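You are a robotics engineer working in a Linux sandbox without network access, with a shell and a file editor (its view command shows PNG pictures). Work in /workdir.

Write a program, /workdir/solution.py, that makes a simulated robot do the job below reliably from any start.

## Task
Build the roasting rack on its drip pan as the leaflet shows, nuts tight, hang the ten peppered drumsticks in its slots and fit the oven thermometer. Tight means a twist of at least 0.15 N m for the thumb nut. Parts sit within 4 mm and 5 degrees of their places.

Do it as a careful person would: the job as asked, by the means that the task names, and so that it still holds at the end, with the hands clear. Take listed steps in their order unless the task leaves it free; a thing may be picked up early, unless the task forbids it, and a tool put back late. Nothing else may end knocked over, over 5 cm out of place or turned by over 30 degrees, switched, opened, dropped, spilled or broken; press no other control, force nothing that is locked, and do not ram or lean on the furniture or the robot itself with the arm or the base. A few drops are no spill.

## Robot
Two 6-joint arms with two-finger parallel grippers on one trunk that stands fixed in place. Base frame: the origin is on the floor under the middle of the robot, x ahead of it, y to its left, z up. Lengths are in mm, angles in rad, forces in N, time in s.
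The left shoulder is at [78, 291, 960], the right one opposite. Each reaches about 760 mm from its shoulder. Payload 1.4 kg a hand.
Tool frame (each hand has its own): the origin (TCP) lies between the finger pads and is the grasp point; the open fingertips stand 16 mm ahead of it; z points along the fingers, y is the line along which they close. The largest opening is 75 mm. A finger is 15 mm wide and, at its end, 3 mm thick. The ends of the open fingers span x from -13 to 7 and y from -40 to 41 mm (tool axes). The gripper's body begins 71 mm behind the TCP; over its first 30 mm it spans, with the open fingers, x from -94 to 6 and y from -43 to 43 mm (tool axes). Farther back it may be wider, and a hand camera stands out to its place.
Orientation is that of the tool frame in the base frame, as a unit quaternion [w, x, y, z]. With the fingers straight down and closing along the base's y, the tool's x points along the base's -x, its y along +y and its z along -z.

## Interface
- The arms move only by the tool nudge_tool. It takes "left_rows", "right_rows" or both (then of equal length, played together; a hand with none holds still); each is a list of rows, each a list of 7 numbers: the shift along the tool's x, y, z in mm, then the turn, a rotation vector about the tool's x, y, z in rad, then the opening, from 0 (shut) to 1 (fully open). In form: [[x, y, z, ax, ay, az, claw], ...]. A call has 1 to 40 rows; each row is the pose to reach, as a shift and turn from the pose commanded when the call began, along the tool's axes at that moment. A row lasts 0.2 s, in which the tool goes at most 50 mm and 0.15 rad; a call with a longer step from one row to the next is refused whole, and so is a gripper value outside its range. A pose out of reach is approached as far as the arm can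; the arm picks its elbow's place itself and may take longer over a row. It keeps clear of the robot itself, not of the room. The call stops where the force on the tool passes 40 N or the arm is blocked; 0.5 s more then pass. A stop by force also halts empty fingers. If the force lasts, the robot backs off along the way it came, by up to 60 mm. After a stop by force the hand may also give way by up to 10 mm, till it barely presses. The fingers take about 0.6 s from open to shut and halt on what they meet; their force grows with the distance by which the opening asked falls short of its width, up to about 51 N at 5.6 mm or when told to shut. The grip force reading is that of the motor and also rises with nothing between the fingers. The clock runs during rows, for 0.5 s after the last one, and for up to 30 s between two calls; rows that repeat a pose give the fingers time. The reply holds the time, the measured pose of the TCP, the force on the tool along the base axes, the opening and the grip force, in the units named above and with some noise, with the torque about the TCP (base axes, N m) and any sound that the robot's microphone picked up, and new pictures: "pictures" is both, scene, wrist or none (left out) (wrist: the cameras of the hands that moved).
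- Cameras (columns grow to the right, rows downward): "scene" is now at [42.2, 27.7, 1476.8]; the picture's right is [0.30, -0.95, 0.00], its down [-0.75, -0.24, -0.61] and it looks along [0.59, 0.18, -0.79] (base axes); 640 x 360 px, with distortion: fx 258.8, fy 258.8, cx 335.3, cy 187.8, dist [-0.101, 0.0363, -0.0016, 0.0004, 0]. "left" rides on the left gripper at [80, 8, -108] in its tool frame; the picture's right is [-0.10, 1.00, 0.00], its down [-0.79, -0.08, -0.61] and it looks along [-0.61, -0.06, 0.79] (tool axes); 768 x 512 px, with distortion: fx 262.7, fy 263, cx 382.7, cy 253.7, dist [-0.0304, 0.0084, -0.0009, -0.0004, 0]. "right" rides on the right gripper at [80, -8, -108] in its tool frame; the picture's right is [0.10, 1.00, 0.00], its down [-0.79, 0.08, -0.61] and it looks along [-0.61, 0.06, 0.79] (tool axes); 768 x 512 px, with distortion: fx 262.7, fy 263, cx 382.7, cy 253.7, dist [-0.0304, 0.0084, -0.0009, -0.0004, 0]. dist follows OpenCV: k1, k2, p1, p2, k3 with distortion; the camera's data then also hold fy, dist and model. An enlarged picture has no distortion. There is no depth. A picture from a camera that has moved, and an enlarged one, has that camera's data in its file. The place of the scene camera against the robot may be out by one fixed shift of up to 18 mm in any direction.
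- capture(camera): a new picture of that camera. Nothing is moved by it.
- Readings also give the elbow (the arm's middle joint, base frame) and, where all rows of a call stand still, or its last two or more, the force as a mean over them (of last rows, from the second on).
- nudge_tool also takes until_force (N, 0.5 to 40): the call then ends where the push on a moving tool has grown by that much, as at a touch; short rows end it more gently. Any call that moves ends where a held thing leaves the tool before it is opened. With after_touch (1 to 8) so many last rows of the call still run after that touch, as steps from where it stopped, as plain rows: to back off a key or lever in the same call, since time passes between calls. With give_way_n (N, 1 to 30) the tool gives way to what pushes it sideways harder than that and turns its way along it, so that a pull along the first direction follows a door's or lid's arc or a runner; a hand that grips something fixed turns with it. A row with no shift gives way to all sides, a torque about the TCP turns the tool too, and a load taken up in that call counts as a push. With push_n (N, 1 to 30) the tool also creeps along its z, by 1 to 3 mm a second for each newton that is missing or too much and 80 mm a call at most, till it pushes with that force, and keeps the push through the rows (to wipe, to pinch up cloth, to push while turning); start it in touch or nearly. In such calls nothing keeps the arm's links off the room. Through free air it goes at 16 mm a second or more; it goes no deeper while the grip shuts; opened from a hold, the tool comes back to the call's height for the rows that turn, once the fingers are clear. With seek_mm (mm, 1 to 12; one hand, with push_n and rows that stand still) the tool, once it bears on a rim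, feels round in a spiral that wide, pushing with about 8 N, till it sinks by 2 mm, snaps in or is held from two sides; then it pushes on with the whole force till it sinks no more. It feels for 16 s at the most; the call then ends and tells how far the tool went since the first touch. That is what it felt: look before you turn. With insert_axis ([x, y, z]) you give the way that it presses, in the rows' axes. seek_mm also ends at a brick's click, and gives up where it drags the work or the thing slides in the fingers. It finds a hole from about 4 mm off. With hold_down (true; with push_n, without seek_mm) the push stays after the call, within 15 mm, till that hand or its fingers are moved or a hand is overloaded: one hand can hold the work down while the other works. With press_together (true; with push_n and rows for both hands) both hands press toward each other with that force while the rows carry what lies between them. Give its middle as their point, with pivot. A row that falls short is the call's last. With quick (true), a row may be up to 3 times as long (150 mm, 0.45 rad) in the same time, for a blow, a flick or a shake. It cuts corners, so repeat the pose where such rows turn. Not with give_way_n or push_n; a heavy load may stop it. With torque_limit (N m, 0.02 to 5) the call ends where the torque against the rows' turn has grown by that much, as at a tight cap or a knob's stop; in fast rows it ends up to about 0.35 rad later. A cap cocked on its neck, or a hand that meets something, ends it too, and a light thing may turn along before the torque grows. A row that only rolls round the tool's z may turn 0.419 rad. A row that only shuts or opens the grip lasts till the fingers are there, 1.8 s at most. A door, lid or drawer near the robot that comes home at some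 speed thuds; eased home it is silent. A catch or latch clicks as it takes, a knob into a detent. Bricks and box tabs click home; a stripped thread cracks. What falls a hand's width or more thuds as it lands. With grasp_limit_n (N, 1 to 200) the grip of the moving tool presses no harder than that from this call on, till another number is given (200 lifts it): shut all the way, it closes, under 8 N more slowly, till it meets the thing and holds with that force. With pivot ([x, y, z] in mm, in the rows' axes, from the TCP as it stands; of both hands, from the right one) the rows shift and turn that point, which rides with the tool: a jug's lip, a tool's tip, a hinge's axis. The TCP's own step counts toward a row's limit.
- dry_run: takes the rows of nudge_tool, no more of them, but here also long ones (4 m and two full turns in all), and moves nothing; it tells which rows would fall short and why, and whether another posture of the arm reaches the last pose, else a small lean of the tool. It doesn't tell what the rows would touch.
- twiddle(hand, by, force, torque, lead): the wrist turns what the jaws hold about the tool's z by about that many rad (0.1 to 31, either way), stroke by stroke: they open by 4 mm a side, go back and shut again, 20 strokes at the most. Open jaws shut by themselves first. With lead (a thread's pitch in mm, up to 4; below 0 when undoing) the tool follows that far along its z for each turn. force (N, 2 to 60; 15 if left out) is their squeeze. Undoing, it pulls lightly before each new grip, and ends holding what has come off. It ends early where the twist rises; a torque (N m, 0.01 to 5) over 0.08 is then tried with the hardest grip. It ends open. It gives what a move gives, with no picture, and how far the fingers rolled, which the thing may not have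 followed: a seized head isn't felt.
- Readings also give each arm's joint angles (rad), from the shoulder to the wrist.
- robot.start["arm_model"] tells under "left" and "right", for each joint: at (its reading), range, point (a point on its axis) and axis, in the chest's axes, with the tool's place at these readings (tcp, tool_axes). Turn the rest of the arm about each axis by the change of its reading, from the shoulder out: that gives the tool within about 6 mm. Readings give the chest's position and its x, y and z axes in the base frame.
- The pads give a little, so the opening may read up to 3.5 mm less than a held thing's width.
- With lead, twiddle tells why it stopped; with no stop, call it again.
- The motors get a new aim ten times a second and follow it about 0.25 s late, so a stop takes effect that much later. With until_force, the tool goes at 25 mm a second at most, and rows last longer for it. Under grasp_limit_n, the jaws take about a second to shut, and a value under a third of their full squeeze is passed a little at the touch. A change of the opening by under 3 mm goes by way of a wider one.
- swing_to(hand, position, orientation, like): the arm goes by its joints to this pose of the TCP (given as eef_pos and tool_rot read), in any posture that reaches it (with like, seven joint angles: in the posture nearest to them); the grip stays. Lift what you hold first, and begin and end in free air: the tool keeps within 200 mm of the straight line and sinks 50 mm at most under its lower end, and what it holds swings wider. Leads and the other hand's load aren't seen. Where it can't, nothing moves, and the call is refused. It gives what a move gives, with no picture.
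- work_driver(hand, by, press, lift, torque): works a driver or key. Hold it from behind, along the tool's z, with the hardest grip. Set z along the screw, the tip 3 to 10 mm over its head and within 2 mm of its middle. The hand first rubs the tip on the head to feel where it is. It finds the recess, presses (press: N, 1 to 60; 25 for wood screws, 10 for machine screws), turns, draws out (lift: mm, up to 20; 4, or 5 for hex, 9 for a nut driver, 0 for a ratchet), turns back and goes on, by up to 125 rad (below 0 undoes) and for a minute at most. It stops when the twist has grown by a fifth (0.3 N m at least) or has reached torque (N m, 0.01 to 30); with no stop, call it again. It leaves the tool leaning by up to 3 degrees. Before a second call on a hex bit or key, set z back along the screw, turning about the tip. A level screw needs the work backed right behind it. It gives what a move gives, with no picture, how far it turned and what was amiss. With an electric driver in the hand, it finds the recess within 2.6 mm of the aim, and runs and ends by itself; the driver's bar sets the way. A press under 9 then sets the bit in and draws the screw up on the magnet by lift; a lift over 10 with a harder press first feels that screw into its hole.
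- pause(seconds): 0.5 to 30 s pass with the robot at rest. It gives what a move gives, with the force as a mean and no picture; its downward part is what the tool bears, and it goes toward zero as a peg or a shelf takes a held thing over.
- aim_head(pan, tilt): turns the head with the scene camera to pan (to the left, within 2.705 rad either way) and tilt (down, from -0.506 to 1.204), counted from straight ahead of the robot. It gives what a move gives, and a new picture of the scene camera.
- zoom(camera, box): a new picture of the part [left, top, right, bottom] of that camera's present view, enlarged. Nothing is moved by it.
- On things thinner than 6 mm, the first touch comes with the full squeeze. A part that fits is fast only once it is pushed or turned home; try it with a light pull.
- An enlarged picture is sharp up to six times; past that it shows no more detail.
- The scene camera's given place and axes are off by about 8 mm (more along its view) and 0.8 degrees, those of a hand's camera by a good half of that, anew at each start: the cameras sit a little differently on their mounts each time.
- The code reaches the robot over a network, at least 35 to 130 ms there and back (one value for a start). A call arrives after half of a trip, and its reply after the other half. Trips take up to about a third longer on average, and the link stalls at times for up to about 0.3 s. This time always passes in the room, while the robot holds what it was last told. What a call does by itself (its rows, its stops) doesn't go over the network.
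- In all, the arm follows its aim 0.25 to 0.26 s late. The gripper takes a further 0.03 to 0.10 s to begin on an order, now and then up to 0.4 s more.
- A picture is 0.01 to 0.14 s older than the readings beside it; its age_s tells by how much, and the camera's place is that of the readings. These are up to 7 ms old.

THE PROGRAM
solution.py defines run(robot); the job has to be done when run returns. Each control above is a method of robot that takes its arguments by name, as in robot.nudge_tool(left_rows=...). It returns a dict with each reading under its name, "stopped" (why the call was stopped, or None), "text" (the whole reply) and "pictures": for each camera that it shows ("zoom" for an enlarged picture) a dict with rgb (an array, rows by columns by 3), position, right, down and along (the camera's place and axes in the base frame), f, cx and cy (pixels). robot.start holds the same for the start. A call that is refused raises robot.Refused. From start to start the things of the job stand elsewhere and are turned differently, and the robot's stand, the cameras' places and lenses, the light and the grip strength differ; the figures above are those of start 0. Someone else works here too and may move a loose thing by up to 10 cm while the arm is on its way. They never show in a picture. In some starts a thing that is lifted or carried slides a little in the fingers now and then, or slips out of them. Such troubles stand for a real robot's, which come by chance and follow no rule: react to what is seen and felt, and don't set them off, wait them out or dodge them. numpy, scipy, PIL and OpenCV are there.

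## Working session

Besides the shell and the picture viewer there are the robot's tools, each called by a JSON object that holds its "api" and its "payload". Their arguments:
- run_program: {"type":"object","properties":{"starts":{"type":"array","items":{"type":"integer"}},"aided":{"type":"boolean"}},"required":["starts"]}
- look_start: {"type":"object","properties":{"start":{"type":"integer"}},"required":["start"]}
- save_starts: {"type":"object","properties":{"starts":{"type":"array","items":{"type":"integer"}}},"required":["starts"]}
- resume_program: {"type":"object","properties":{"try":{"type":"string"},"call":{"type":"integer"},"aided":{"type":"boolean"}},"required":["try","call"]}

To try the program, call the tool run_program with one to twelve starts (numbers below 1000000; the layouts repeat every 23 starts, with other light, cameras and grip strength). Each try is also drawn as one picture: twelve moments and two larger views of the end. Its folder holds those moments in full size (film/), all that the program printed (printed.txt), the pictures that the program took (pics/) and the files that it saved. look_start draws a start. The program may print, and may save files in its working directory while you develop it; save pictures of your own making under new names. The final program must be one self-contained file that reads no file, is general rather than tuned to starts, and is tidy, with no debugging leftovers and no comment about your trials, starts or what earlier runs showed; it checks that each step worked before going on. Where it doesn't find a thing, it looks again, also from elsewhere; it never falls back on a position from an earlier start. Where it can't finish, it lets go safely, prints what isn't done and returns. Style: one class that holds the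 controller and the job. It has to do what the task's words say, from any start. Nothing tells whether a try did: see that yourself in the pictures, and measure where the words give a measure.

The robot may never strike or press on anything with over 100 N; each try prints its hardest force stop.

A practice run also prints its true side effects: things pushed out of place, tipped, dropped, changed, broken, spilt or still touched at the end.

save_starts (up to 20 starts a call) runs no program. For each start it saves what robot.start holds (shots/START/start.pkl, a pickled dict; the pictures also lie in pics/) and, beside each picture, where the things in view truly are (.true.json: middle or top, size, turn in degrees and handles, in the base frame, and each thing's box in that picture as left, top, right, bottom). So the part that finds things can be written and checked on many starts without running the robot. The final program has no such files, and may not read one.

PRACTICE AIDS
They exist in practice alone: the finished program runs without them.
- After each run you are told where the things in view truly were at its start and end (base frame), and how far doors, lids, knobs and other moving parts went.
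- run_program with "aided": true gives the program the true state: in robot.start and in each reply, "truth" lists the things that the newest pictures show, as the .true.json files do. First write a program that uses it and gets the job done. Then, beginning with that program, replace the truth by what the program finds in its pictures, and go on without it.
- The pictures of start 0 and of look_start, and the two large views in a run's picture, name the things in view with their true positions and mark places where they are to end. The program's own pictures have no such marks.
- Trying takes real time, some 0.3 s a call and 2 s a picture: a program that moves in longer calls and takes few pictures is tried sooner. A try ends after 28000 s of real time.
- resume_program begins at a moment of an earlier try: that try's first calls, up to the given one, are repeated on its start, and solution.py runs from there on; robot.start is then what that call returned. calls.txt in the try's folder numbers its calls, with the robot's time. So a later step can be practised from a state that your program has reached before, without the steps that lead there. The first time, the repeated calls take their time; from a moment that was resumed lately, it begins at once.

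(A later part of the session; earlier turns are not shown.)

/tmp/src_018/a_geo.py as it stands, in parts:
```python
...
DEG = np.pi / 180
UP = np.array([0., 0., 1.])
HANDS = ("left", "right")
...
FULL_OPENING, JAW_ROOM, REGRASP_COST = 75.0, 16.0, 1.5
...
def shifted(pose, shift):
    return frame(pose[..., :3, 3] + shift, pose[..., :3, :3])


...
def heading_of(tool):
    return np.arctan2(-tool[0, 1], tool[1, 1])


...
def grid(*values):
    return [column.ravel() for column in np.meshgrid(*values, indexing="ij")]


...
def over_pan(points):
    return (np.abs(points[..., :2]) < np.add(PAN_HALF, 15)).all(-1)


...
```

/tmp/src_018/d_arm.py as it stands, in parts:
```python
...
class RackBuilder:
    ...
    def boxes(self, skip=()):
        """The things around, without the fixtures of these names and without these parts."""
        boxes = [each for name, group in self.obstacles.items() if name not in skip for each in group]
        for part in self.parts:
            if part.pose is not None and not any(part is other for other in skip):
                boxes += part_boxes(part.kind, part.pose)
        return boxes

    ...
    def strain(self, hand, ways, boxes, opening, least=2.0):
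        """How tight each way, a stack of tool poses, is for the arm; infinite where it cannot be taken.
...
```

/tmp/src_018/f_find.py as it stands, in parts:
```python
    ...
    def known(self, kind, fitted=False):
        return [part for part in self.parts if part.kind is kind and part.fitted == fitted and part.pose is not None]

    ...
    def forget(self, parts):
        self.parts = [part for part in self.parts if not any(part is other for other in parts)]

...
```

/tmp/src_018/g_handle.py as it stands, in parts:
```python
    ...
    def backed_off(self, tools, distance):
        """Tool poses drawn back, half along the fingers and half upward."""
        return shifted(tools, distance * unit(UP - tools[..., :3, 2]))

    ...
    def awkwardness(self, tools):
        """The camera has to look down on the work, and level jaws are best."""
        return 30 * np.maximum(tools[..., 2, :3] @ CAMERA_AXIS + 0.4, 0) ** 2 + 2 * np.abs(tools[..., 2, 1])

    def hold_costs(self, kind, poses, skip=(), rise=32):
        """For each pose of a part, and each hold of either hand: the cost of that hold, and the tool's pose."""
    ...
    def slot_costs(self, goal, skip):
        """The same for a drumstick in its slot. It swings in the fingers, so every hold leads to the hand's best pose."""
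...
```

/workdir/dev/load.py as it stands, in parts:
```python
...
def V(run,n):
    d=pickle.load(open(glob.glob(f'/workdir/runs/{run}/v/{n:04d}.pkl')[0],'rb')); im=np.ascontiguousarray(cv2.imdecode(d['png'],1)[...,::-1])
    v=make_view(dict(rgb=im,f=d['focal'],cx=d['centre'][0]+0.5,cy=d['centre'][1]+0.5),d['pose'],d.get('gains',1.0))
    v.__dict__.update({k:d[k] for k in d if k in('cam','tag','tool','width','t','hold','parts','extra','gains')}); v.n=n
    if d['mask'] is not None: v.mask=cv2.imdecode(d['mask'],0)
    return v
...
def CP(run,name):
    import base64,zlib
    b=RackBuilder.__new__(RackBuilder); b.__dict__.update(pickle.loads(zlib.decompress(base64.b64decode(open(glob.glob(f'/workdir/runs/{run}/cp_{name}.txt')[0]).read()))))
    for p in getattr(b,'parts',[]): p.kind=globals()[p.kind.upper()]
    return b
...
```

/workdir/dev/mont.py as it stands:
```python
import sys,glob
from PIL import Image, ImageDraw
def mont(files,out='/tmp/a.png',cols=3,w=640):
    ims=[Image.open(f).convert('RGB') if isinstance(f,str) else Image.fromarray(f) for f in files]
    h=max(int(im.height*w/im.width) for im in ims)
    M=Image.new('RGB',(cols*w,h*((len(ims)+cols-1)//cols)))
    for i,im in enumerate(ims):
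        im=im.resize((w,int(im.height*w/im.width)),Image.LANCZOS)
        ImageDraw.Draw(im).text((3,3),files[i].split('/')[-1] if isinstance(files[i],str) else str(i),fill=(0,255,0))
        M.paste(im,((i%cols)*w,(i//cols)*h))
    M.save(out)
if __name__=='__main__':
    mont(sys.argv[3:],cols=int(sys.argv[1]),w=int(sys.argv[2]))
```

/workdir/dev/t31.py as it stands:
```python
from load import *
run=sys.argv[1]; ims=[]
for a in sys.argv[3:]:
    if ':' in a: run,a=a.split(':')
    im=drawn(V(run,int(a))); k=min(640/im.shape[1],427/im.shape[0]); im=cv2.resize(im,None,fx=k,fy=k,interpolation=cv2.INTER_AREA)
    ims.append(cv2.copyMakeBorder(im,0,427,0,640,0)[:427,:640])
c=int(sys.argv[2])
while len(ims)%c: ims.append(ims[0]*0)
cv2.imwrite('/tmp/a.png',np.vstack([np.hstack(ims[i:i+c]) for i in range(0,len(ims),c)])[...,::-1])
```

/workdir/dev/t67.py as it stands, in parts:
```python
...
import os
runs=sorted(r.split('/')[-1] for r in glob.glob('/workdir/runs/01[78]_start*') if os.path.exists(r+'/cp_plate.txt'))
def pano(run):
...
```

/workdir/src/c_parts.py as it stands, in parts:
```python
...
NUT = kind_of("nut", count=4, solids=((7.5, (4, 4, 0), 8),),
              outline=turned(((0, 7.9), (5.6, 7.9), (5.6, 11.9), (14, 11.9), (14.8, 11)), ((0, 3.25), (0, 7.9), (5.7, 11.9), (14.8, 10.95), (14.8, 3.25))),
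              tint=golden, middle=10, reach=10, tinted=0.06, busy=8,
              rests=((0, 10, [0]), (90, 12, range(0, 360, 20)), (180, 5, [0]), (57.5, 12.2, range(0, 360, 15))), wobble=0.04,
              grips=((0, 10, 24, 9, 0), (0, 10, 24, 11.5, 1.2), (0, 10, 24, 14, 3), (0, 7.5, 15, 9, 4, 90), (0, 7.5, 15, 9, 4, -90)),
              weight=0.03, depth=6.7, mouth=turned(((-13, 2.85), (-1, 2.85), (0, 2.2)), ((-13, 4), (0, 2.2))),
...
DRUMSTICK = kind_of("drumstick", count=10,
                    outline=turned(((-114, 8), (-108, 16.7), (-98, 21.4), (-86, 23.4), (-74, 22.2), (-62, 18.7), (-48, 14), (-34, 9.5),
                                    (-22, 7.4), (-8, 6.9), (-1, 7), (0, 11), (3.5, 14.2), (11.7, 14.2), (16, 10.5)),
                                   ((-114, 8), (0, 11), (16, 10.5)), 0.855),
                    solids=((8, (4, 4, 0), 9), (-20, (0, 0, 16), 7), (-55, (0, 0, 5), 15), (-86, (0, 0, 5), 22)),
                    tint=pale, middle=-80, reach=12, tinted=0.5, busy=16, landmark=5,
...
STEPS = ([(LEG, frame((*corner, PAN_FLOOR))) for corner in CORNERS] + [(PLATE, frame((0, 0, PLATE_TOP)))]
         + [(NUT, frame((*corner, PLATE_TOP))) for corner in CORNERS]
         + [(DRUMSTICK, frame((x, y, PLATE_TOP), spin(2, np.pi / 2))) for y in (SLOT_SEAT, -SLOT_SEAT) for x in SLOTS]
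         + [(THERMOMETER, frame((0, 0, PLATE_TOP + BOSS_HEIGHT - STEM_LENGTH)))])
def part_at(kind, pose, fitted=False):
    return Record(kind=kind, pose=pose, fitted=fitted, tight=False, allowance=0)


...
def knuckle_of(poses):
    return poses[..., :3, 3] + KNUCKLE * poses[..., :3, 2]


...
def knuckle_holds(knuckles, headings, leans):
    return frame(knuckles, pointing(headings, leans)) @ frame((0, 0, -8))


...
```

View /tmp/a.png

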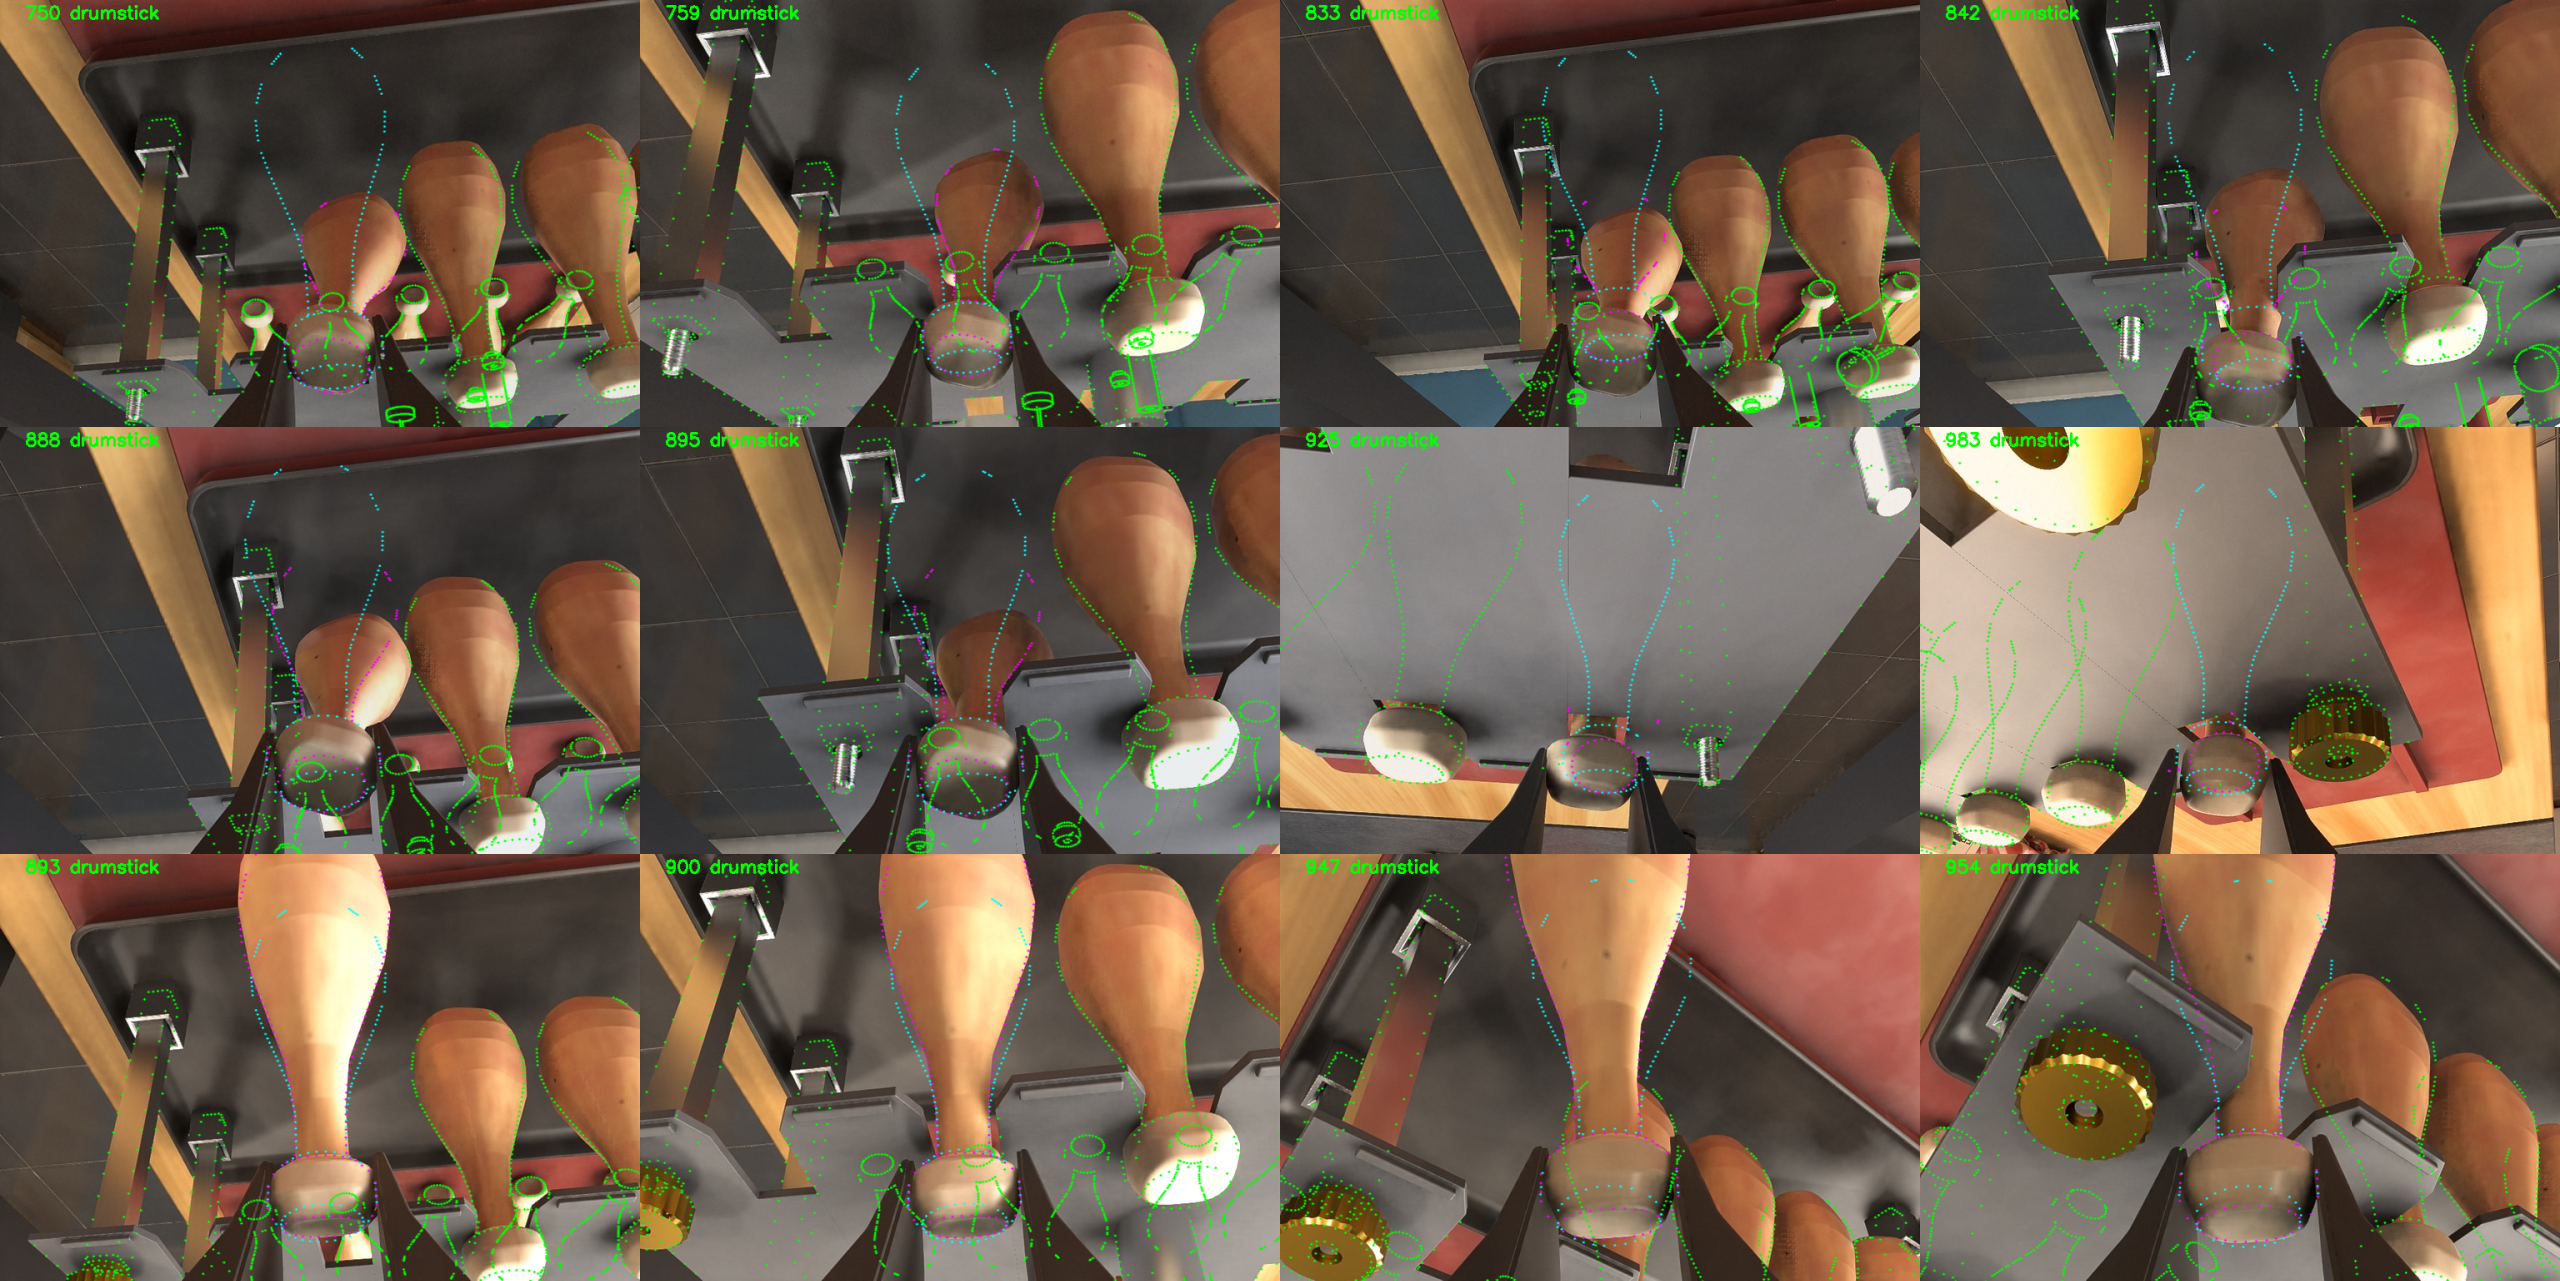

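```bash
cd /workdir/dev; cat > t71.py <<'E'
from load import *
for run in ('018_start21','018_start48','018_start52','018_start57','018_start22','018_start61','018_start60'):
    b=CP(run,'plate'); b.random=np.random.default_rng(0)
    print(run,b.site[:2,3].round())
    for k,g in STEPS[5:9]: b.parts.append(part_at(k,g,True))
    for kind,goal in STEPS[9:19]:
        H,Ls=np.arange(0, 360, 7.5), np.arange(-20, 80, 10)
        heading, lean = grid(H * DEG, Ls * DEG)
        tools = knuckle_holds(knuckle_of(goal), heading, lean)
        outside = shifted(tools, (0, 60 * np.sign(goal[1, 3]), 9))
        ways = np.stack([shifted(tools, 7 * UP), outside, b.backed_off(tools, 50)], 1)
        out=''
        for hand in HANDS:
            c=(b.strain(hand, ways, b.boxes(), 28 + JAW_ROOM)+b.awkwardness(tools) + 3 * np.abs(np.cos(heading))).reshape(len(H),-1)
            out+=hand[0]+': '+' '.join('%4.1f@%-4d'%(c[:,j].min(),(H[c[:,j].argmin()]+180)%360-180) if np.isfinite(c[:,j].min()) else '    -    ' for j in range(len(Ls)))+'\n            ' if hand==('left' if goal[1,3]>0 else 'right') else ''
        print('%4d %4d  '%tuple(goal[:2,3]),out.rstrip())
        b.parts.append(part_at(kind,goal,True))
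E
OMP_NUM_THREADS=1 python t71.py
```

```text
018_start21 [495.  35.]
 108   44   l:     -         -         -         -         -         -      5.2@-37   7.8@-37  12.4@-37  18.5@-37
  54   44   l:     -         -         -         -         -      3.9@-52   3.9@-75   6.3@-82  10.8@-82  16.8@-90
   0   44   l:  2.3@90       -         -         -      3.3@-75   2.4@-90   3.1@-90   5.9@-90  10.4@-90  16.8@-90
 -54   44   l:  2.4@90    2.6@90       -      3.1@-82   2.1@-90   2.0@-90   3.0@-90   5.8@-90  10.4@-90  16.8@-90
-108   44   l:  6.4@-150  5.8@-150  4.9@37    3.7@-45   3.6@-45   3.7@-45   4.7@-45   7.7@-37  12.5@-30  19.3@-15
 108  -44   r:     -         -         -         -         -         -      5.3@37    7.8@37   12.3@37   18.5@37
  54  -44   r:     -         -         -         -         -      4.2@52    3.9@75    6.2@82   10.4@90   16.6@90
   0  -44   r:  3.0@-82      -         -         -      4.3@52    2.5@82    3.0@90    5.8@90   10.3@90   16.6@90
 -54  -44   r:  2.9@-75   3.2@-82      -         -      2.0@90    1.9@90    2.9@90    5.7@90   10.3@90   16.6@90
-108  -44   r:  5.6@157   5.1@150   5.2@150   3.7@45    3.6@45    3.6@45    4.7@45    7.7@37   12.6@30   19.2@15
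018_start48 [438. 118.]
 108   44   l:     -         -         -         -      4.3@-37   4.0@-37   5.1@-37   7.9@-37  12.4@-37  18.6@-37
  54   44   l:  2.3@90    2.5@90       -      3.5@-75   2.7@-82   2.5@-90   3.5@-90   6.3@-82  10.9@-82  17.3@-82
   0   44   l:  2.0@90    2.0@90    2.2@90    2.1@-90   2.1@-90   2.1@-90   3.2@-90   6.1@-90  10.9@-82  17.5@-82
 -54   44   l:  2.0@90    1.9@90    1.9@-90   1.9@-90   2.0@-90   2.1@-90   3.1@-90   6.1@-90  11.0@-82  17.6@-75
-108   44   l:  5.8@45    4.6@37    4.0@-37   3.6@-45   3.7@-45   3.8@-45   4.8@-45   7.8@-37  13.2@-37      -
 108  -44   r:     -         -         -         -         -         -      5.6@37    7.7@37   12.3@37   18.4@37
  54  -44   r:     -         -         -         -         -         -      3.8@75    5.8@90   10.3@90   16.4@90
   0  -44   r:     -         -         -         -         -      2.6@82    2.9@90    5.7@90   10.2@90   16.4@90
 -54  -44   r:  3.6@-67      -         -         -      2.5@90    1.8@90    2.8@90    5.6@90   10.2@90   16.4@90
-108  -44   r:  5.6@172   5.6@165      -         -      3.6@45    3.7@45    4.7@45    7.8@37   13.0@37       -
018_start52 [391.  44.]
 108   44   l:  5.3@-142     -         -         -      4.1@-37   3.9@-37   5.0@-37   7.8@-37  12.3@-37  18.5@-37
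  54   44   l:  2.5@82    2.7@82       -      3.3@-75   2.1@-90   2.0@-90   3.0@-90   5.8@-90  10.4@-90  16.7@-90
   0   44   l:  2.6@82    2.7@82    3.0@82    2.0@-90   1.9@-90   1.9@-90   3.0@-90   5.8@-90  10.4@-90  16.7@-90
 -54   44   l:  2.8@75    2.8@75    2.0@-90   1.7@-90   1.8@-90   1.9@-90   2.9@-90   5.7@-90  10.4@-90  16.7@-90
-108   44   l:  4.7@37    4.4@37    4.1@-45   3.5@-45   3.6@-45   3.6@-45   4.7@-45      -         -         -
 108  -44   r:     -         -         -         -         -      4.0@37    4.9@37    7.7@37   12.3@37   18.4@37
  54  -44   r:  2.8@-82   3.2@-82      -         -      2.4@90    2.0@90    2.9@90    5.7@90   10.3@90   16.6@90
   0  -44   r:  2.9@-75   3.0@-75      -      2.4@90    1.9@90    1.9@90    2.9@90    5.7@90   10.3@90   16.6@90
 -54  -44   r:  3.1@-75   3.2@-67   3.4@-67   1.8@90    1.7@90    1.8@90    2.9@90    5.7@90   10.3@90   16.5@90
-108  -44   r:  4.8@-37   4.6@-37   4.4@-37   3.6@45    3.6@45    3.7@45    4.7@45       -         -         -
018_start57 [480. -16.]
 108   44   l:     -         -         -         -         -         -      5.5@-37   7.8@-37  12.3@-37  18.5@-37
  54   44   l:     -         -         -         -         -      4.7@-45   4.1@-67   6.3@-82  10.7@-90  16.7@-90
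   0   44   l:  2.9@90       -         -         -         -      2.7@-82   3.1@-90   5.8@-90  10.4@-90  16.7@-90
 -54   44   l:  2.7@82    2.9@82       -         -      2.2@-90   1.9@-90   2.9@-90   5.7@-90  10.3@-90  16.6@-90
-108   44   l:  5.7@-157  5.1@-150  5.3@-150  3.8@-45   3.6@-45   3.6@-45   4.7@-45   7.7@-37  12.6@-30  19.2@-15
 108  -44   r:     -         -         -         -         -         -      5.1@37    7.8@37   12.3@37   18.5@37
  54  -44   r:     -         -         -         -         -      3.7@60    3.8@75    6.2@82   10.6@90   16.7@90
   0  -44   r:  2.5@-90      -         -         -      3.0@82    2.2@90    3.1@90    5.8@90   10.4@90   16.7@90
 -54  -44   r:  2.5@-82   2.6@-82      -      2.6@90    2.0@90    1.9@90    3.0@90    5.8@90   10.4@90   16.7@90
-108  -44   r:  6.1@150   5.3@150   4.8@-37   3.6@45    3.6@45    3.7@45    4.7@45    7.7@37   12.6@30   19.3@15
018_start22 [375.  70.]
 108   44   l:  5.5@-135  5.2@-135     -      4.8@-37   3.9@-37   4.0@-37   5.0@-37   7.8@-37  12.4@-37  18.5@-37
  54   44   l:  2.1@90    2.2@90    2.4@90    2.2@-90   2.0@-90   2.0@-90   3.1@-90   5.9@-90  10.5@-90  17.0@-90
   0   44   l:  2.2@90    2.4@90    2.1@-90   1.9@-90   1.9@-90   2.0@-90   3.0@-90   5.8@-90  10.5@-90  17.1@-90
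 -54   44   l:  2.4@90    2.5@82    1.8@-90   1.8@-90   1.8@-90   1.9@-90   3.0@-90   5.8@-90  10.5@-90  17.1@-82
-108   44   l:  4.8@37    4.5@37    4.0@-37   3.5@-45   3.6@-45   3.6@-45   5.4@-52      -         -         -
 108  -44   r:     -         -         -         -         -      4.1@37    4.9@37    7.7@37   12.2@37   18.4@37
  54  -44   r:  3.2@-75      -         -         -      3.5@75    2.0@90    2.9@90    5.7@90   10.3@90   16.5@90
   0  -44   r:  3.3@-67   3.6@-75      -         -      1.8@90    1.8@90    2.9@90    5.7@90   10.2@90   16.4@90
 -54  -44   r:  3.5@-67   3.6@-67   3.9@-67   1.9@90    1.7@90    1.8@90    2.8@90    5.6@90   10.2@90   16.4@90
-108  -44   r:  4.7@-37   4.6@-37   4.6@-37   3.7@45    3.6@45    3.7@45    5.4@52    9.2@135      -         -
018_start61 [472. -67.]
 108   44   l:     -         -         -         -         -         -         -      7.8@-37  12.3@-37  18.5@-37
  54   44   l:     -         -         -         -         -         -      4.5@-60   6.5@-75  10.6@-90  16.6@-90
   0   44   l:     -         -         -         -         -      3.3@-67   3.4@-82   5.8@-90  10.3@-90  16.5@-90
 -54   44   l:  3.2@75       -         -         -      3.2@-82   2.0@-90   2.9@-90   5.7@-90  10.3@-90  16.5@-90
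-108   44   l:  5.2@-157  5.4@-157     -      4.5@-45   3.6@-45   3.6@-45   4.7@-45   7.8@-37  12.6@-30  19.2@-15
 108  -44   r:     -         -         -         -         -         -      5.1@37    7.8@37   12.4@37   18.5@37
  54  -44   r:     -         -         -         -         -      3.6@60    3.9@75    6.3@82   10.8@82   17.1@82
   0  -44   r:  2.3@-90   3.2@-97      -         -      2.9@75    2.4@90    3.2@90    5.9@90   10.5@90   16.8@90
 -54  -44   r:  2.1@-90   2.2@-90   2.6@-90   2.4@90    2.1@90    2.0@90    3.1@90    5.9@90   10.5@90   16.8@90
-108  -44   r:     -      6.4@142   4.6@-37   3.6@45    3.6@45    3.7@45    4.8@45    7.8@37   12.5@30   19.4@15
018_start60 [424.  -7.]
 108   44   l:     -         -         -         -         -      4.5@-37   5.0@-37   7.7@-37  12.3@-37  18.5@-37
  54   44   l:  3.0@90       -         -         -      4.7@-45   2.6@-82   3.1@-90   5.8@-90  10.4@-90  16.6@-90
   0   44   l:  2.8@82    2.9@82       -         -      2.1@-90   1.9@-90   2.9@-90   5.7@-90  10.3@-90  16.6@-90
 -54   44   l:  2.9@75    2.9@75    3.3@75    2.1@-90   1.8@-90   1.8@-90   2.9@-90   5.7@-90  10.3@-90  16.6@-90
-108   44   l:  5.2@-157  4.9@37    4.6@37    3.6@-45   3.6@-45   3.6@-45   4.7@-45   7.8@-37  12.9@-30  20.3@-30
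 108  -44   r:     -         -         -         -         -      4.2@37    5.0@37    7.8@37   12.3@37   18.5@37
  54  -44   r:  2.4@-90      -         -         -      3.6@67    2.4@90    3.1@90    5.8@90   10.4@90   16.7@90
   0  -44   r:  2.5@-82   2.7@-82      -      3.4@75    2.1@90    2.0@90    3.0@90    5.8@90   10.4@90   16.7@90
 -54  -44   r:  2.6@-82   2.7@-82   3.0@-82   2.0@90    1.8@90    1.9@90    3.0@90    5.8@90   10.4@90   16.7@90
-108  -44   r:  5.5@157   4.8@-37   4.4@-37   3.6@45    3.6@45    3.6@45    4.7@45    7.7@37   12.8@30   20.6@30
```

```bash
cd /workdir/dev; awk '{n=substr($1,2)+0} n>=942&&n<=975' ../runs/018_start49/log.txt | cut -c1-250 | grep -v "  look"; cat > t72.py <<'E'
from load import *
def state(run,n,cp='plate'):
    b=CP(run,cp); b.random=np.random.default_rng(0); v=V(run,n)
    b.parts=[part_at(globals()[k.upper()],p,bool(over_pan(p[:3,3]) and p[2,2]>0.9)) for k,p in v.parts]
    return b
if __name__=='__main__':
    b=state('018_start49',942); print(b.site[:2,3],[ (p.kind.name,p.pose[:3,3].round()) for p in b.parts if not p.fitted])
    goal=STEPS[18][1]
    print(b.slot_costs(goal,())[0].min())
    for p in b.known(DRUMSTICK): c=b.hold_costs(DRUMSTICK,p.pose[None],(p,))[0]; print(c.min())
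E
OMP_NUM_THREADS=1 python t72.py
```

```text
[942 1846s]   fitted drumstick scene 0.47 [-56.2 -45.6 907.6] off [-2.2 -1.1  0.6] [-0.  -0.2  0.2] TRUE [([-56.0, -46.0, 858.0], 86.0, 0)]
[942 1846s] STEP drumstick [-108.   -44.5  907. ]
[942 1846s] RECOVER <run_path>.Trouble: no drumstick is within reach ['insist', 'fit', 'fit', 'hang_drumstick', 'bring', 'next_move', 'clearing_move']
[944 1848s] STEP drumstick [-108.   -44.5  907. ]
[944 1848s]   reclaim?
[947 1849s]   fitted drumstick scene 0.00 [-115.2  -46.5  905.8] off [-7.2 -2.  -1.2] [ -0.1  -0.1 -10.1] TRUE [([-56.0, -46.0, 858.0], 86.0, 0)]
[961 1851s] stock drumstick 
[962 1861s]   aim_hand [ 150. -430.  750.] right
[966 1867s]   aim_hand [ 150. -430.  750.] right
[968 1872s]   aim_hand [ -90. -430.  750.] right
[970 1876s]   aim_hand [ -90. -430.  750.] right
[972 1880s]   aim_hand [ 150. -200.  750.] right
[974 1884s]   aim_hand [ 150. -200.  750.] right
[405.85  35.17] [('post', array([ 116., -367.,  750.])), ('thermometer', array([ 212., -340.,  746.]))]
1.7137281523614671
```

```bash
cd /workdir/dev; grep -n "stock drum\|PICK.*drum\|RECOVER\|thud" ../runs/018_start49/log.txt | cut -c1-420; tail -5 ../runs/018_start49/log.txt | cut -c1-900; grep -i "drum" ../runs/018_start49/printed.txt | head; python t31.py 018_start49 1 961
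```

```text
5:[19 14s] stock drumstick [ -62.1 -232.3  768.3] t93 y94 [  -2.9 -232.1  768.3] t93 y87 [-139.5 -232.6  768.2] t93 y88 [-141.8  232.1  768.4] t93 y-86 [  74.3 -231.9  768.3] t93 y93 [ -1.1 232.1 768.3] t93 y-88 [-63.  231.9 768.4] t93 y-93 [ 75.9 231.7 768.3] t93 y-94 [ 133.1 -231.6  768.3] t93 y86 [134.5 232.1 768.2] t93 y-87
185:[506 1100s] RECOVER <run_path>.Trouble: no nut is within reach ['insist', 'fit', 'fit', 'push_in', 'bring', 'next_move', 'clearing_move']
229:[587 1255s] RECOVER <run_path>.Trouble: no nut is in sight ['insist', 'fit', 'fit', 'push_in', 'bring', 'next_move']
249:[622 1319s] RECOVER <run_path>.Trouble: no nut is within reach ['insist', 'fit', 'fit', 'push_in', 'bring', 'next_move', 'clearing_move']
257:[642 1336s] RECOVER <run_path>.Trouble: no nut is within reach ['insist', 'fit', 'fit', 'push_in', 'bring', 'next_move', 'clearing_move']
271:[678 1404s] RECOVER <run_path>.Trouble: a nut is no longer where it was ['insist', 'fit', 'fit', 'push_in', 'bring', 'pick_up', 'pick_up', 'close_look', 'close_look']
274:[681 1418s] PICK left drumstick [-141.8  232.1  768.4] t93 y-86 at 8.0 d8 h-86 l26 r0 -> [108.  44. 907.] t0 h-37 l29 r0
289:[711 1471s] PICK left drumstick [ -1.1 232.1 768.3] t93 y-88 at 8.0 d8 h-88 l26 r0 -> [ 54.  44. 907.] t0 h-90 l29 r0
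299:[738 1513s] PICK left drumstick [-63.  231.9 768.4] t93 y-93 at 8.0 d8 h-93 l26 r0 -> [  0.  44. 907.] t0 h-90 l29 r0
310:[769 1564s] PICK left drumstick [ 75.9 231.7 768.3] t93 y-94 at 8.0 d8 h-94 l27 r0 -> [-54.  44. 907.] t0 h-90 l20 r0
320:[796 1607s] PICK left drumstick [134.5 232.1 768.2] t93 y-87 at 8.0 d8 h-87 l27 r0 -> [-108.   44.  907.] t0 h-90 l9 r0
330:[825 1654s] PICK right drumstick [-139.5 -232.6  768.2] t93 y88 at 8.0 d8 h87 l26 r0 -> [108. -44. 907.] t0 h37 l29 r0
334:[828 1660s] PICK right drumstick [ -62.1 -232.3  768.3] t93 y94 at 8.0 d8 h94 l27 r0 -> [108. -44. 907.] t0 h37 l29 r0
345:[857 1706s] PICK right drumstick [  -2.9 -232.1  768.3] t93 y87 at 8.0 d8 h87 l26 r0 -> [ 54. -44. 907.] t0 h75 l29 r0
357:[885 1754s] PICK right drumstick [  74.3 -231.9  768.3] t93 y93 at 8.0 d8 h93 l26 r0 -> [  0. -44. 907.] t0 h90 l29 r0
368:[913 1798s] PICK right drumstick [ 133.1 -231.6  768.3] t93 y86 at 8.0 d8 h86 l36 r0 -> [-54. -44. 907.] t0 h90 l20 r0
379:[942 1846s] RECOVER <run_path>.Trouble: no drumstick is within reach ['insist', 'fit', 'fit', 'hang_drumstick', 'bring', 'next_move', 'clearing_move']
383:[961 1851s] stock drumstick 
429:[1029 2010s] RECOVER <run_path>.Trouble: a pose is out of the right arm's reach ['insist', 'fit', 'fit', 'push_in', 'mate', 'glide', 'travel']
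[1098 2115s]   fitted drumstick scene 0.48 [ -1.3 -45.4 907.8] off [-1.3 -0.9  0.8] [-0.  -0.2 -2.4] TRUE [([-1.0, -46.0, 858.0], 89.0, 0)]
[1100 2117s]   fitted drumstick scene 0.49 [-56.1 -45.5 907.3] off [-2.1 -1.   0.3] [ 0.  -0.1 -0.6] TRUE [([-56.0, -46.0, 858.0], 86.0, 0)]
[1102 2118s]   fitted thermometer scene 0.47 [  2.3   0.7 864.3] off [ 2.3  0.7 -1.7] [0.1 0.2 0. ] TRUE [([0.0, 0.0, 908.0], -139.0, 0)]
[1102 2118s] [([106.0, 46.0, 858.0], -38.0, 0), ([-1.0, 44.0, 858.0], -89.0, 0), ([54.0, 47.0, 858.0], -92.0, 0), ([-54.0, 45.0, 858.0], -93.0, 0), ([-108.0, 44.0, 858.0], -92.0, 0), ([-140.0, -202.0, 766.0], -92.0, 93), ([106.0, -43.0, 858.0], 39.0, 0), ([52.0, -48.0, 858.0], 74.0, 0), ([-1.0, -46.0, 858.0], 89.0, 0), ([-56.0, -46.0, 858.0], 86.0, 0)] [([0.0, 0.0, 908.0], -139.0, 0)]
[1102 2118s] END real 4077 cpu 290
['nut', 'nut', 'drumstick']
```

```bash
cd /workdir/dev; sed -n 330,335p ../runs/018_start49/log.txt | cut -c1-300; python t31.py 018_start49 2 827 828 961 018_start65:873
```

```text
[825 1654s] PICK right drumstick [-139.5 -232.6  768.2] t93 y88 at 8.0 d8 h87 l26 r0 -> [108. -44. 907.] t0 h37 l29 r0
[827 1660s]   look right 140 0.58 [ 0.3 -1.4 -0.8] [-0.4 -0.2  0.2]
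[828 1660s]   close True [-140.3 -225.9  763.2] t97 y87
[828 1660s]   picked False right [-134.6 -160.6  819.1] F [-0.6 -0.4  2.4] w 44.1
[828 1660s] PICK right drumstick [ -62.1 -232.3  768.3] t93 y94 at 8.0 d8 h94 l27 r0 -> [108. -44. 907.] t0 h37 l29 r0
[832 1664s]   look right 118 0.57 [-0.  -0.4 -0.3] [-0.1 -0.   0. ]
```

View /tmp/a.png

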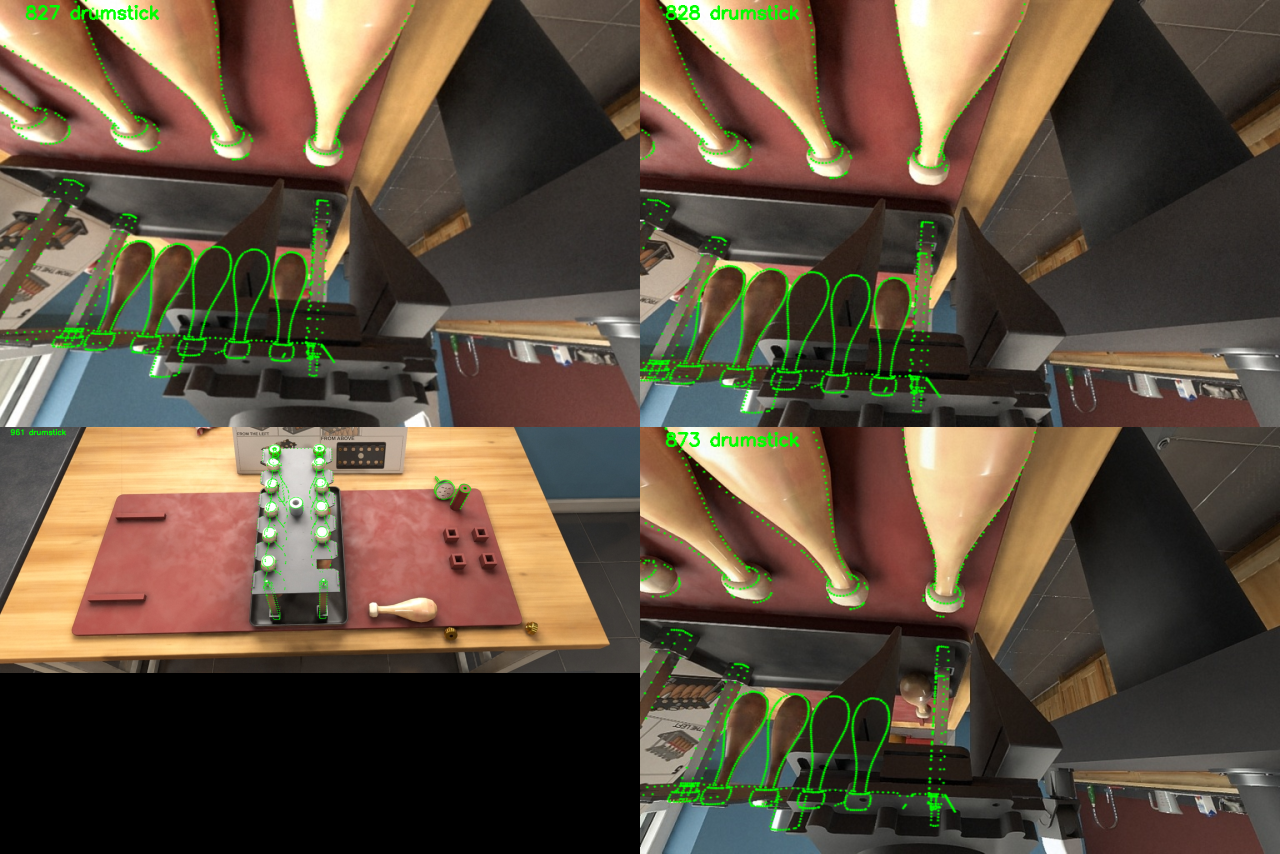

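```bash
cd /workdir/dev; cat > t73.py <<'E'
from load import *
runs=sorted(r.split('/')[-1] for r in glob.glob('/workdir/runs/01[78]_start*') if glob.glob(r+'/cp_plate.txt'))
for run in runs:
    b=CP(run,'plate'); b.random=np.random.default_rng(0); b.__dict__.setdefault('mat',np.eye(4))
    for a in b.arms.values(): a.spurned=[]
    print(run,int(run[9:])%23,b.site[:2,3].round(),end=' ')
    for p in sorted(b.known(DRUMSTICK),key=lambda p:-p.pose[0,3])[:2]:
        (c,),(t,)=b.hold_costs(DRUMSTICK,p.pose[None],(p,))
        back=(np.swapaxes(t[:,:3,:3],1,2)@-p.pose[:3,2])[:,0]>0
        for m in (back,~back):
            k=np.argmin(np.where(m,c,np.inf)); T=t[k]
            print('| %s %.1f h%d l%d r%d'%(HANDS[k//36][0],c[k] if m[k] else np.inf,heading_of(T)/DEG,np.arctan2(-T[2,0],-T[2,2])/DEG,np.arcsin(T[2,1])/DEG),end=' ')
        print('   ',end='')
    print()
E
OMP_NUM_THREADS=1 python t73.py
```

```text
017_start23 0 [455. 139.] | r 4.7 h86 l47 r0 | l inf h86 l-92 r0    | l 3.8 h-87 l27 r15 | l inf h-86 l-92 r0    
017_start24 1 [436.  17.] | r 2.9 h86 l36 r0 | l inf h86 l-93 r0    | l 1.9 h-87 l27 r0 | l inf h-87 l-92 r0    
017_start28 5 [484. 130.] | l inf h86 l-93 r0 | l inf h86 l-93 r0    | l 4.3 h-87 l27 r15 | l inf h-87 l-92 r0    
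017_start30 7 [374. 127.] | r 1.9 h86 l27 r0 | l inf h86 l-92 r0    | l 1.5 h-87 l27 r0 | l inf h-87 l-92 r0    
017_start33 10 [472. -18.] | l inf h86 l-93 r0 | l inf h86 l-93 r0    | l inf h-86 l-92 r0 | l inf h-86 l-92 r0    
017_start35 12 [503. -56.] | r 4.6 h87 l16 r-15 | l inf h86 l-92 r0    | l inf h-86 l-92 r0 | l inf h-86 l-92 r0    
017_start39 16 [479. -35.] | l inf h86 l-93 r0 | l inf h86 l-93 r0    | l inf h-86 l-92 r0 | l inf h-86 l-92 r0    
017_start40 17 [485.  26.] | l inf h86 l-93 r0 | l inf h86 l-93 r0    | l 4.1 h-87 l27 r15 | l inf h-86 l-92 r0    
018_start20 20 [445.  39.] | r 2.2 h86 l26 r0 | l inf h86 l-93 r0    | l 1.6 h-86 l27 r0 | l inf h-86 l-92 r0    
018_start21 21 [495.  35.] | l 4.5 h-87 l16 r15 | l inf h-86 l-92 r0    | l inf h86 l-93 r0 | l inf h86 l-93 r0    
018_start22 22 [375.  70.] | r 1.4 h86 l26 r0 | l inf h86 l-93 r0    | l 1.4 h-87 l27 r0 | l 3.8 h93 l-17 r14    
018_start48 2 [438. 118.] | r 4.6 h86 l47 r0 | l inf h86 l-92 r0    | l 1.7 h-86 l27 r0 | l inf h-86 l-92 r0    
018_start49 3 [406.  35.] | l 2.2 h-87 l27 r0 | l inf h-87 l-92 r0    | r 2.5 h86 l36 r0 | l inf h86 l-93 r0    
018_start52 6 [391.  44.] | r 1.4 h86 l27 r0 | l inf h86 l-92 r0    | l 1.4 h-87 l27 r0 | l inf h-87 l-92 r0    
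018_start54 8 [479.   7.] | l inf h86 l-93 r0 | l inf h86 l-93 r0    | l 3.9 h-87 l17 r15 | l inf h-86 l-92 r0    
018_start57 11 [480. -16.] | r 4.1 h87 l16 r-15 | l inf h86 l-92 r0    | l inf h-86 l-92 r0 | l inf h-86 l-92 r0    
018_start59 13 [495.  34.] | l inf h-86 l-93 r0 | l inf h-86 l-93 r0    | l inf h86 l-93 r0 | l inf h86 l-93 r0    
018_start60 14 [424.  -7.] | r 2.4 h86 l26 r0 | l inf h86 l-93 r0    | l 2.2 h-87 l27 r0 | l inf h-87 l-92 r0    
018_start61 15 [472. -67.] | l inf h86 l-93 r0 | l inf h86 l-93 r0    | l inf h-86 l-93 r0 | l inf h-86 l-93 r0    
018_start65 19 [477.  -4.] | l inf h85 l-93 r0 | l inf h85 l-93 r0    | l inf h-86 l-92 r0 | l inf h-86 l-92 r0    
```

```bash
cd /workdir/dev; cat > t73.py <<'E'
from load import *
runs=sorted(r.split('/')[-1] for r in glob.glob('/workdir/runs/01[78]_start*') if glob.glob(r+'/cp_plate.txt'))
for run in runs:
    b=CP(run,'plate'); b.random=np.random.default_rng(0); b.__dict__.setdefault('mat',np.eye(4))
    for a in b.arms.values(): a.spurned=[]
    print(run,int(run[9:])%23,b.site[:2,3].round(),end=' ')
    D=sorted(b.known(DRUMSTICK),key=lambda p:-p.pose[0,3]); b.forget(D[2:]+b.known(NUT)); b.parts+=[part_at(k,g,True) for k,g in STEPS[5:13]]
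    for p in sorted(D[:2],key=lambda p:-p.pose[1,3]):
        (c,),(t,)=b.hold_costs(DRUMSTICK,p.pose[None],(p,))
        back=(np.swapaxes(t[:,:3,:3],1,2)@-p.pose[:3,2])[:,0]>0
        for m in (back,~back):
            k=np.argmin(np.where(m,c,np.inf)); T=t[k]
            print('| %s %.1f h%d l%d r%d'%(HANDS[k//36][0],c[k],heading_of(T)/DEG,np.arctan2(-T[2,0],-T[2,2])/DEG,np.arcsin(T[2,1])/DEG) if m[k] and c[k]<99 else '| -',end=' ')
        print('   ',end='')
    print()
E
OMP_NUM_THREADS=1 python t73.py
```

```text
017_start23 0 [455. 139.] | l 3.8 h-87 l27 r15 | l 3.3 h92 l-17 r-15    | r 4.7 h86 l47 r0 | -    
017_start24 1 [436.  17.] | l 1.9 h-87 l27 r0 | l 2.6 h92 l-17 r0    | r 2.9 h86 l36 r0 | r 4.1 h-92 l-16 r15    
017_start28 5 [484. 130.] | l 4.3 h-87 l27 r15 | l 4.2 h92 l-17 r-15    | - | r 4.9 h-92 l-16 r15    
017_start30 7 [374. 127.] | l 1.5 h-87 l27 r0 | l 2.3 h92 l-17 r0    | r 1.9 h86 l27 r0 | -    
017_start33 10 [472. -18.] | - | l 4.2 h92 l-17 r-15    | - | r 4.0 h-92 l-16 r15    
017_start35 12 [503. -56.] | - | l 4.5 h92 l-16 r-15    | r 4.6 h87 l16 r-15 | r 4.2 h-92 l-16 r15    
017_start39 16 [479. -35.] | - | l 3.9 h92 l-17 r-15    | - | r 4.1 h-92 l-16 r15    
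017_start40 17 [485.  26.] | l 4.1 h-87 l27 r15 | l 3.6 h92 l-17 r-15    | - | r 4.3 h-92 l-16 r15    
018_start20 20 [445.  39.] | l 1.6 h-86 l27 r0 | l 2.3 h93 l-17 r0    | r 2.2 h86 l26 r0 | r 2.5 h-93 l-16 r0    
018_start21 21 [495.  35.] | l 4.5 h-87 l16 r15 | l 4.0 h92 l-16 r-15    | - | r 4.2 h-92 l-16 r15    
018_start22 22 [375.  70.] | l 1.4 h-87 l27 r0 | l 2.1 h92 l-17 r0    | r 1.4 h86 l26 r0 | r 3.1 h-93 l-16 r0    
018_start48 2 [438. 118.] | l 1.7 h-86 l27 r0 | l 2.3 h93 l-17 r0    | r 4.6 h86 l47 r0 | -    
018_start49 3 [406.  35.] | l 2.2 h-87 l27 r0 | l 2.6 h92 l-17 r0    | r 2.5 h86 l36 r0 | r 2.9 h-93 l-16 r0    
018_start52 6 [391.  44.] | l 1.4 h-87 l27 r0 | l 2.2 h92 l-17 r0    | r 1.4 h86 l27 r0 | r 2.4 h-93 l-17 r0    
018_start54 8 [479.   7.] | l 3.9 h-87 l17 r15 | l 3.7 h92 l-17 r-15    | - | -    
018_start57 11 [480. -16.] | - | l 4.1 h92 l-16 r-15    | r 4.1 h87 l16 r-15 | r 3.8 h-92 l-16 r15    
018_start59 13 [495.  34.] | - | l 4.9 h92 l-16 r-15    | - | r 4.4 h-92 l-16 r15    
018_start60 14 [424.  -7.] | l 2.2 h-87 l27 r0 | l 2.5 h92 l-17 r0    | r 2.4 h86 l26 r0 | r 2.8 h-93 l-16 r0    
018_start61 15 [472. -67.] | - | l 4.5 h92 l-16 r-15    | - | r 4.2 h-92 l-16 r15    
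018_start65 19 [477.  -4.] | - | l 4.3 h92 l-16 r-15    | - | -    
```

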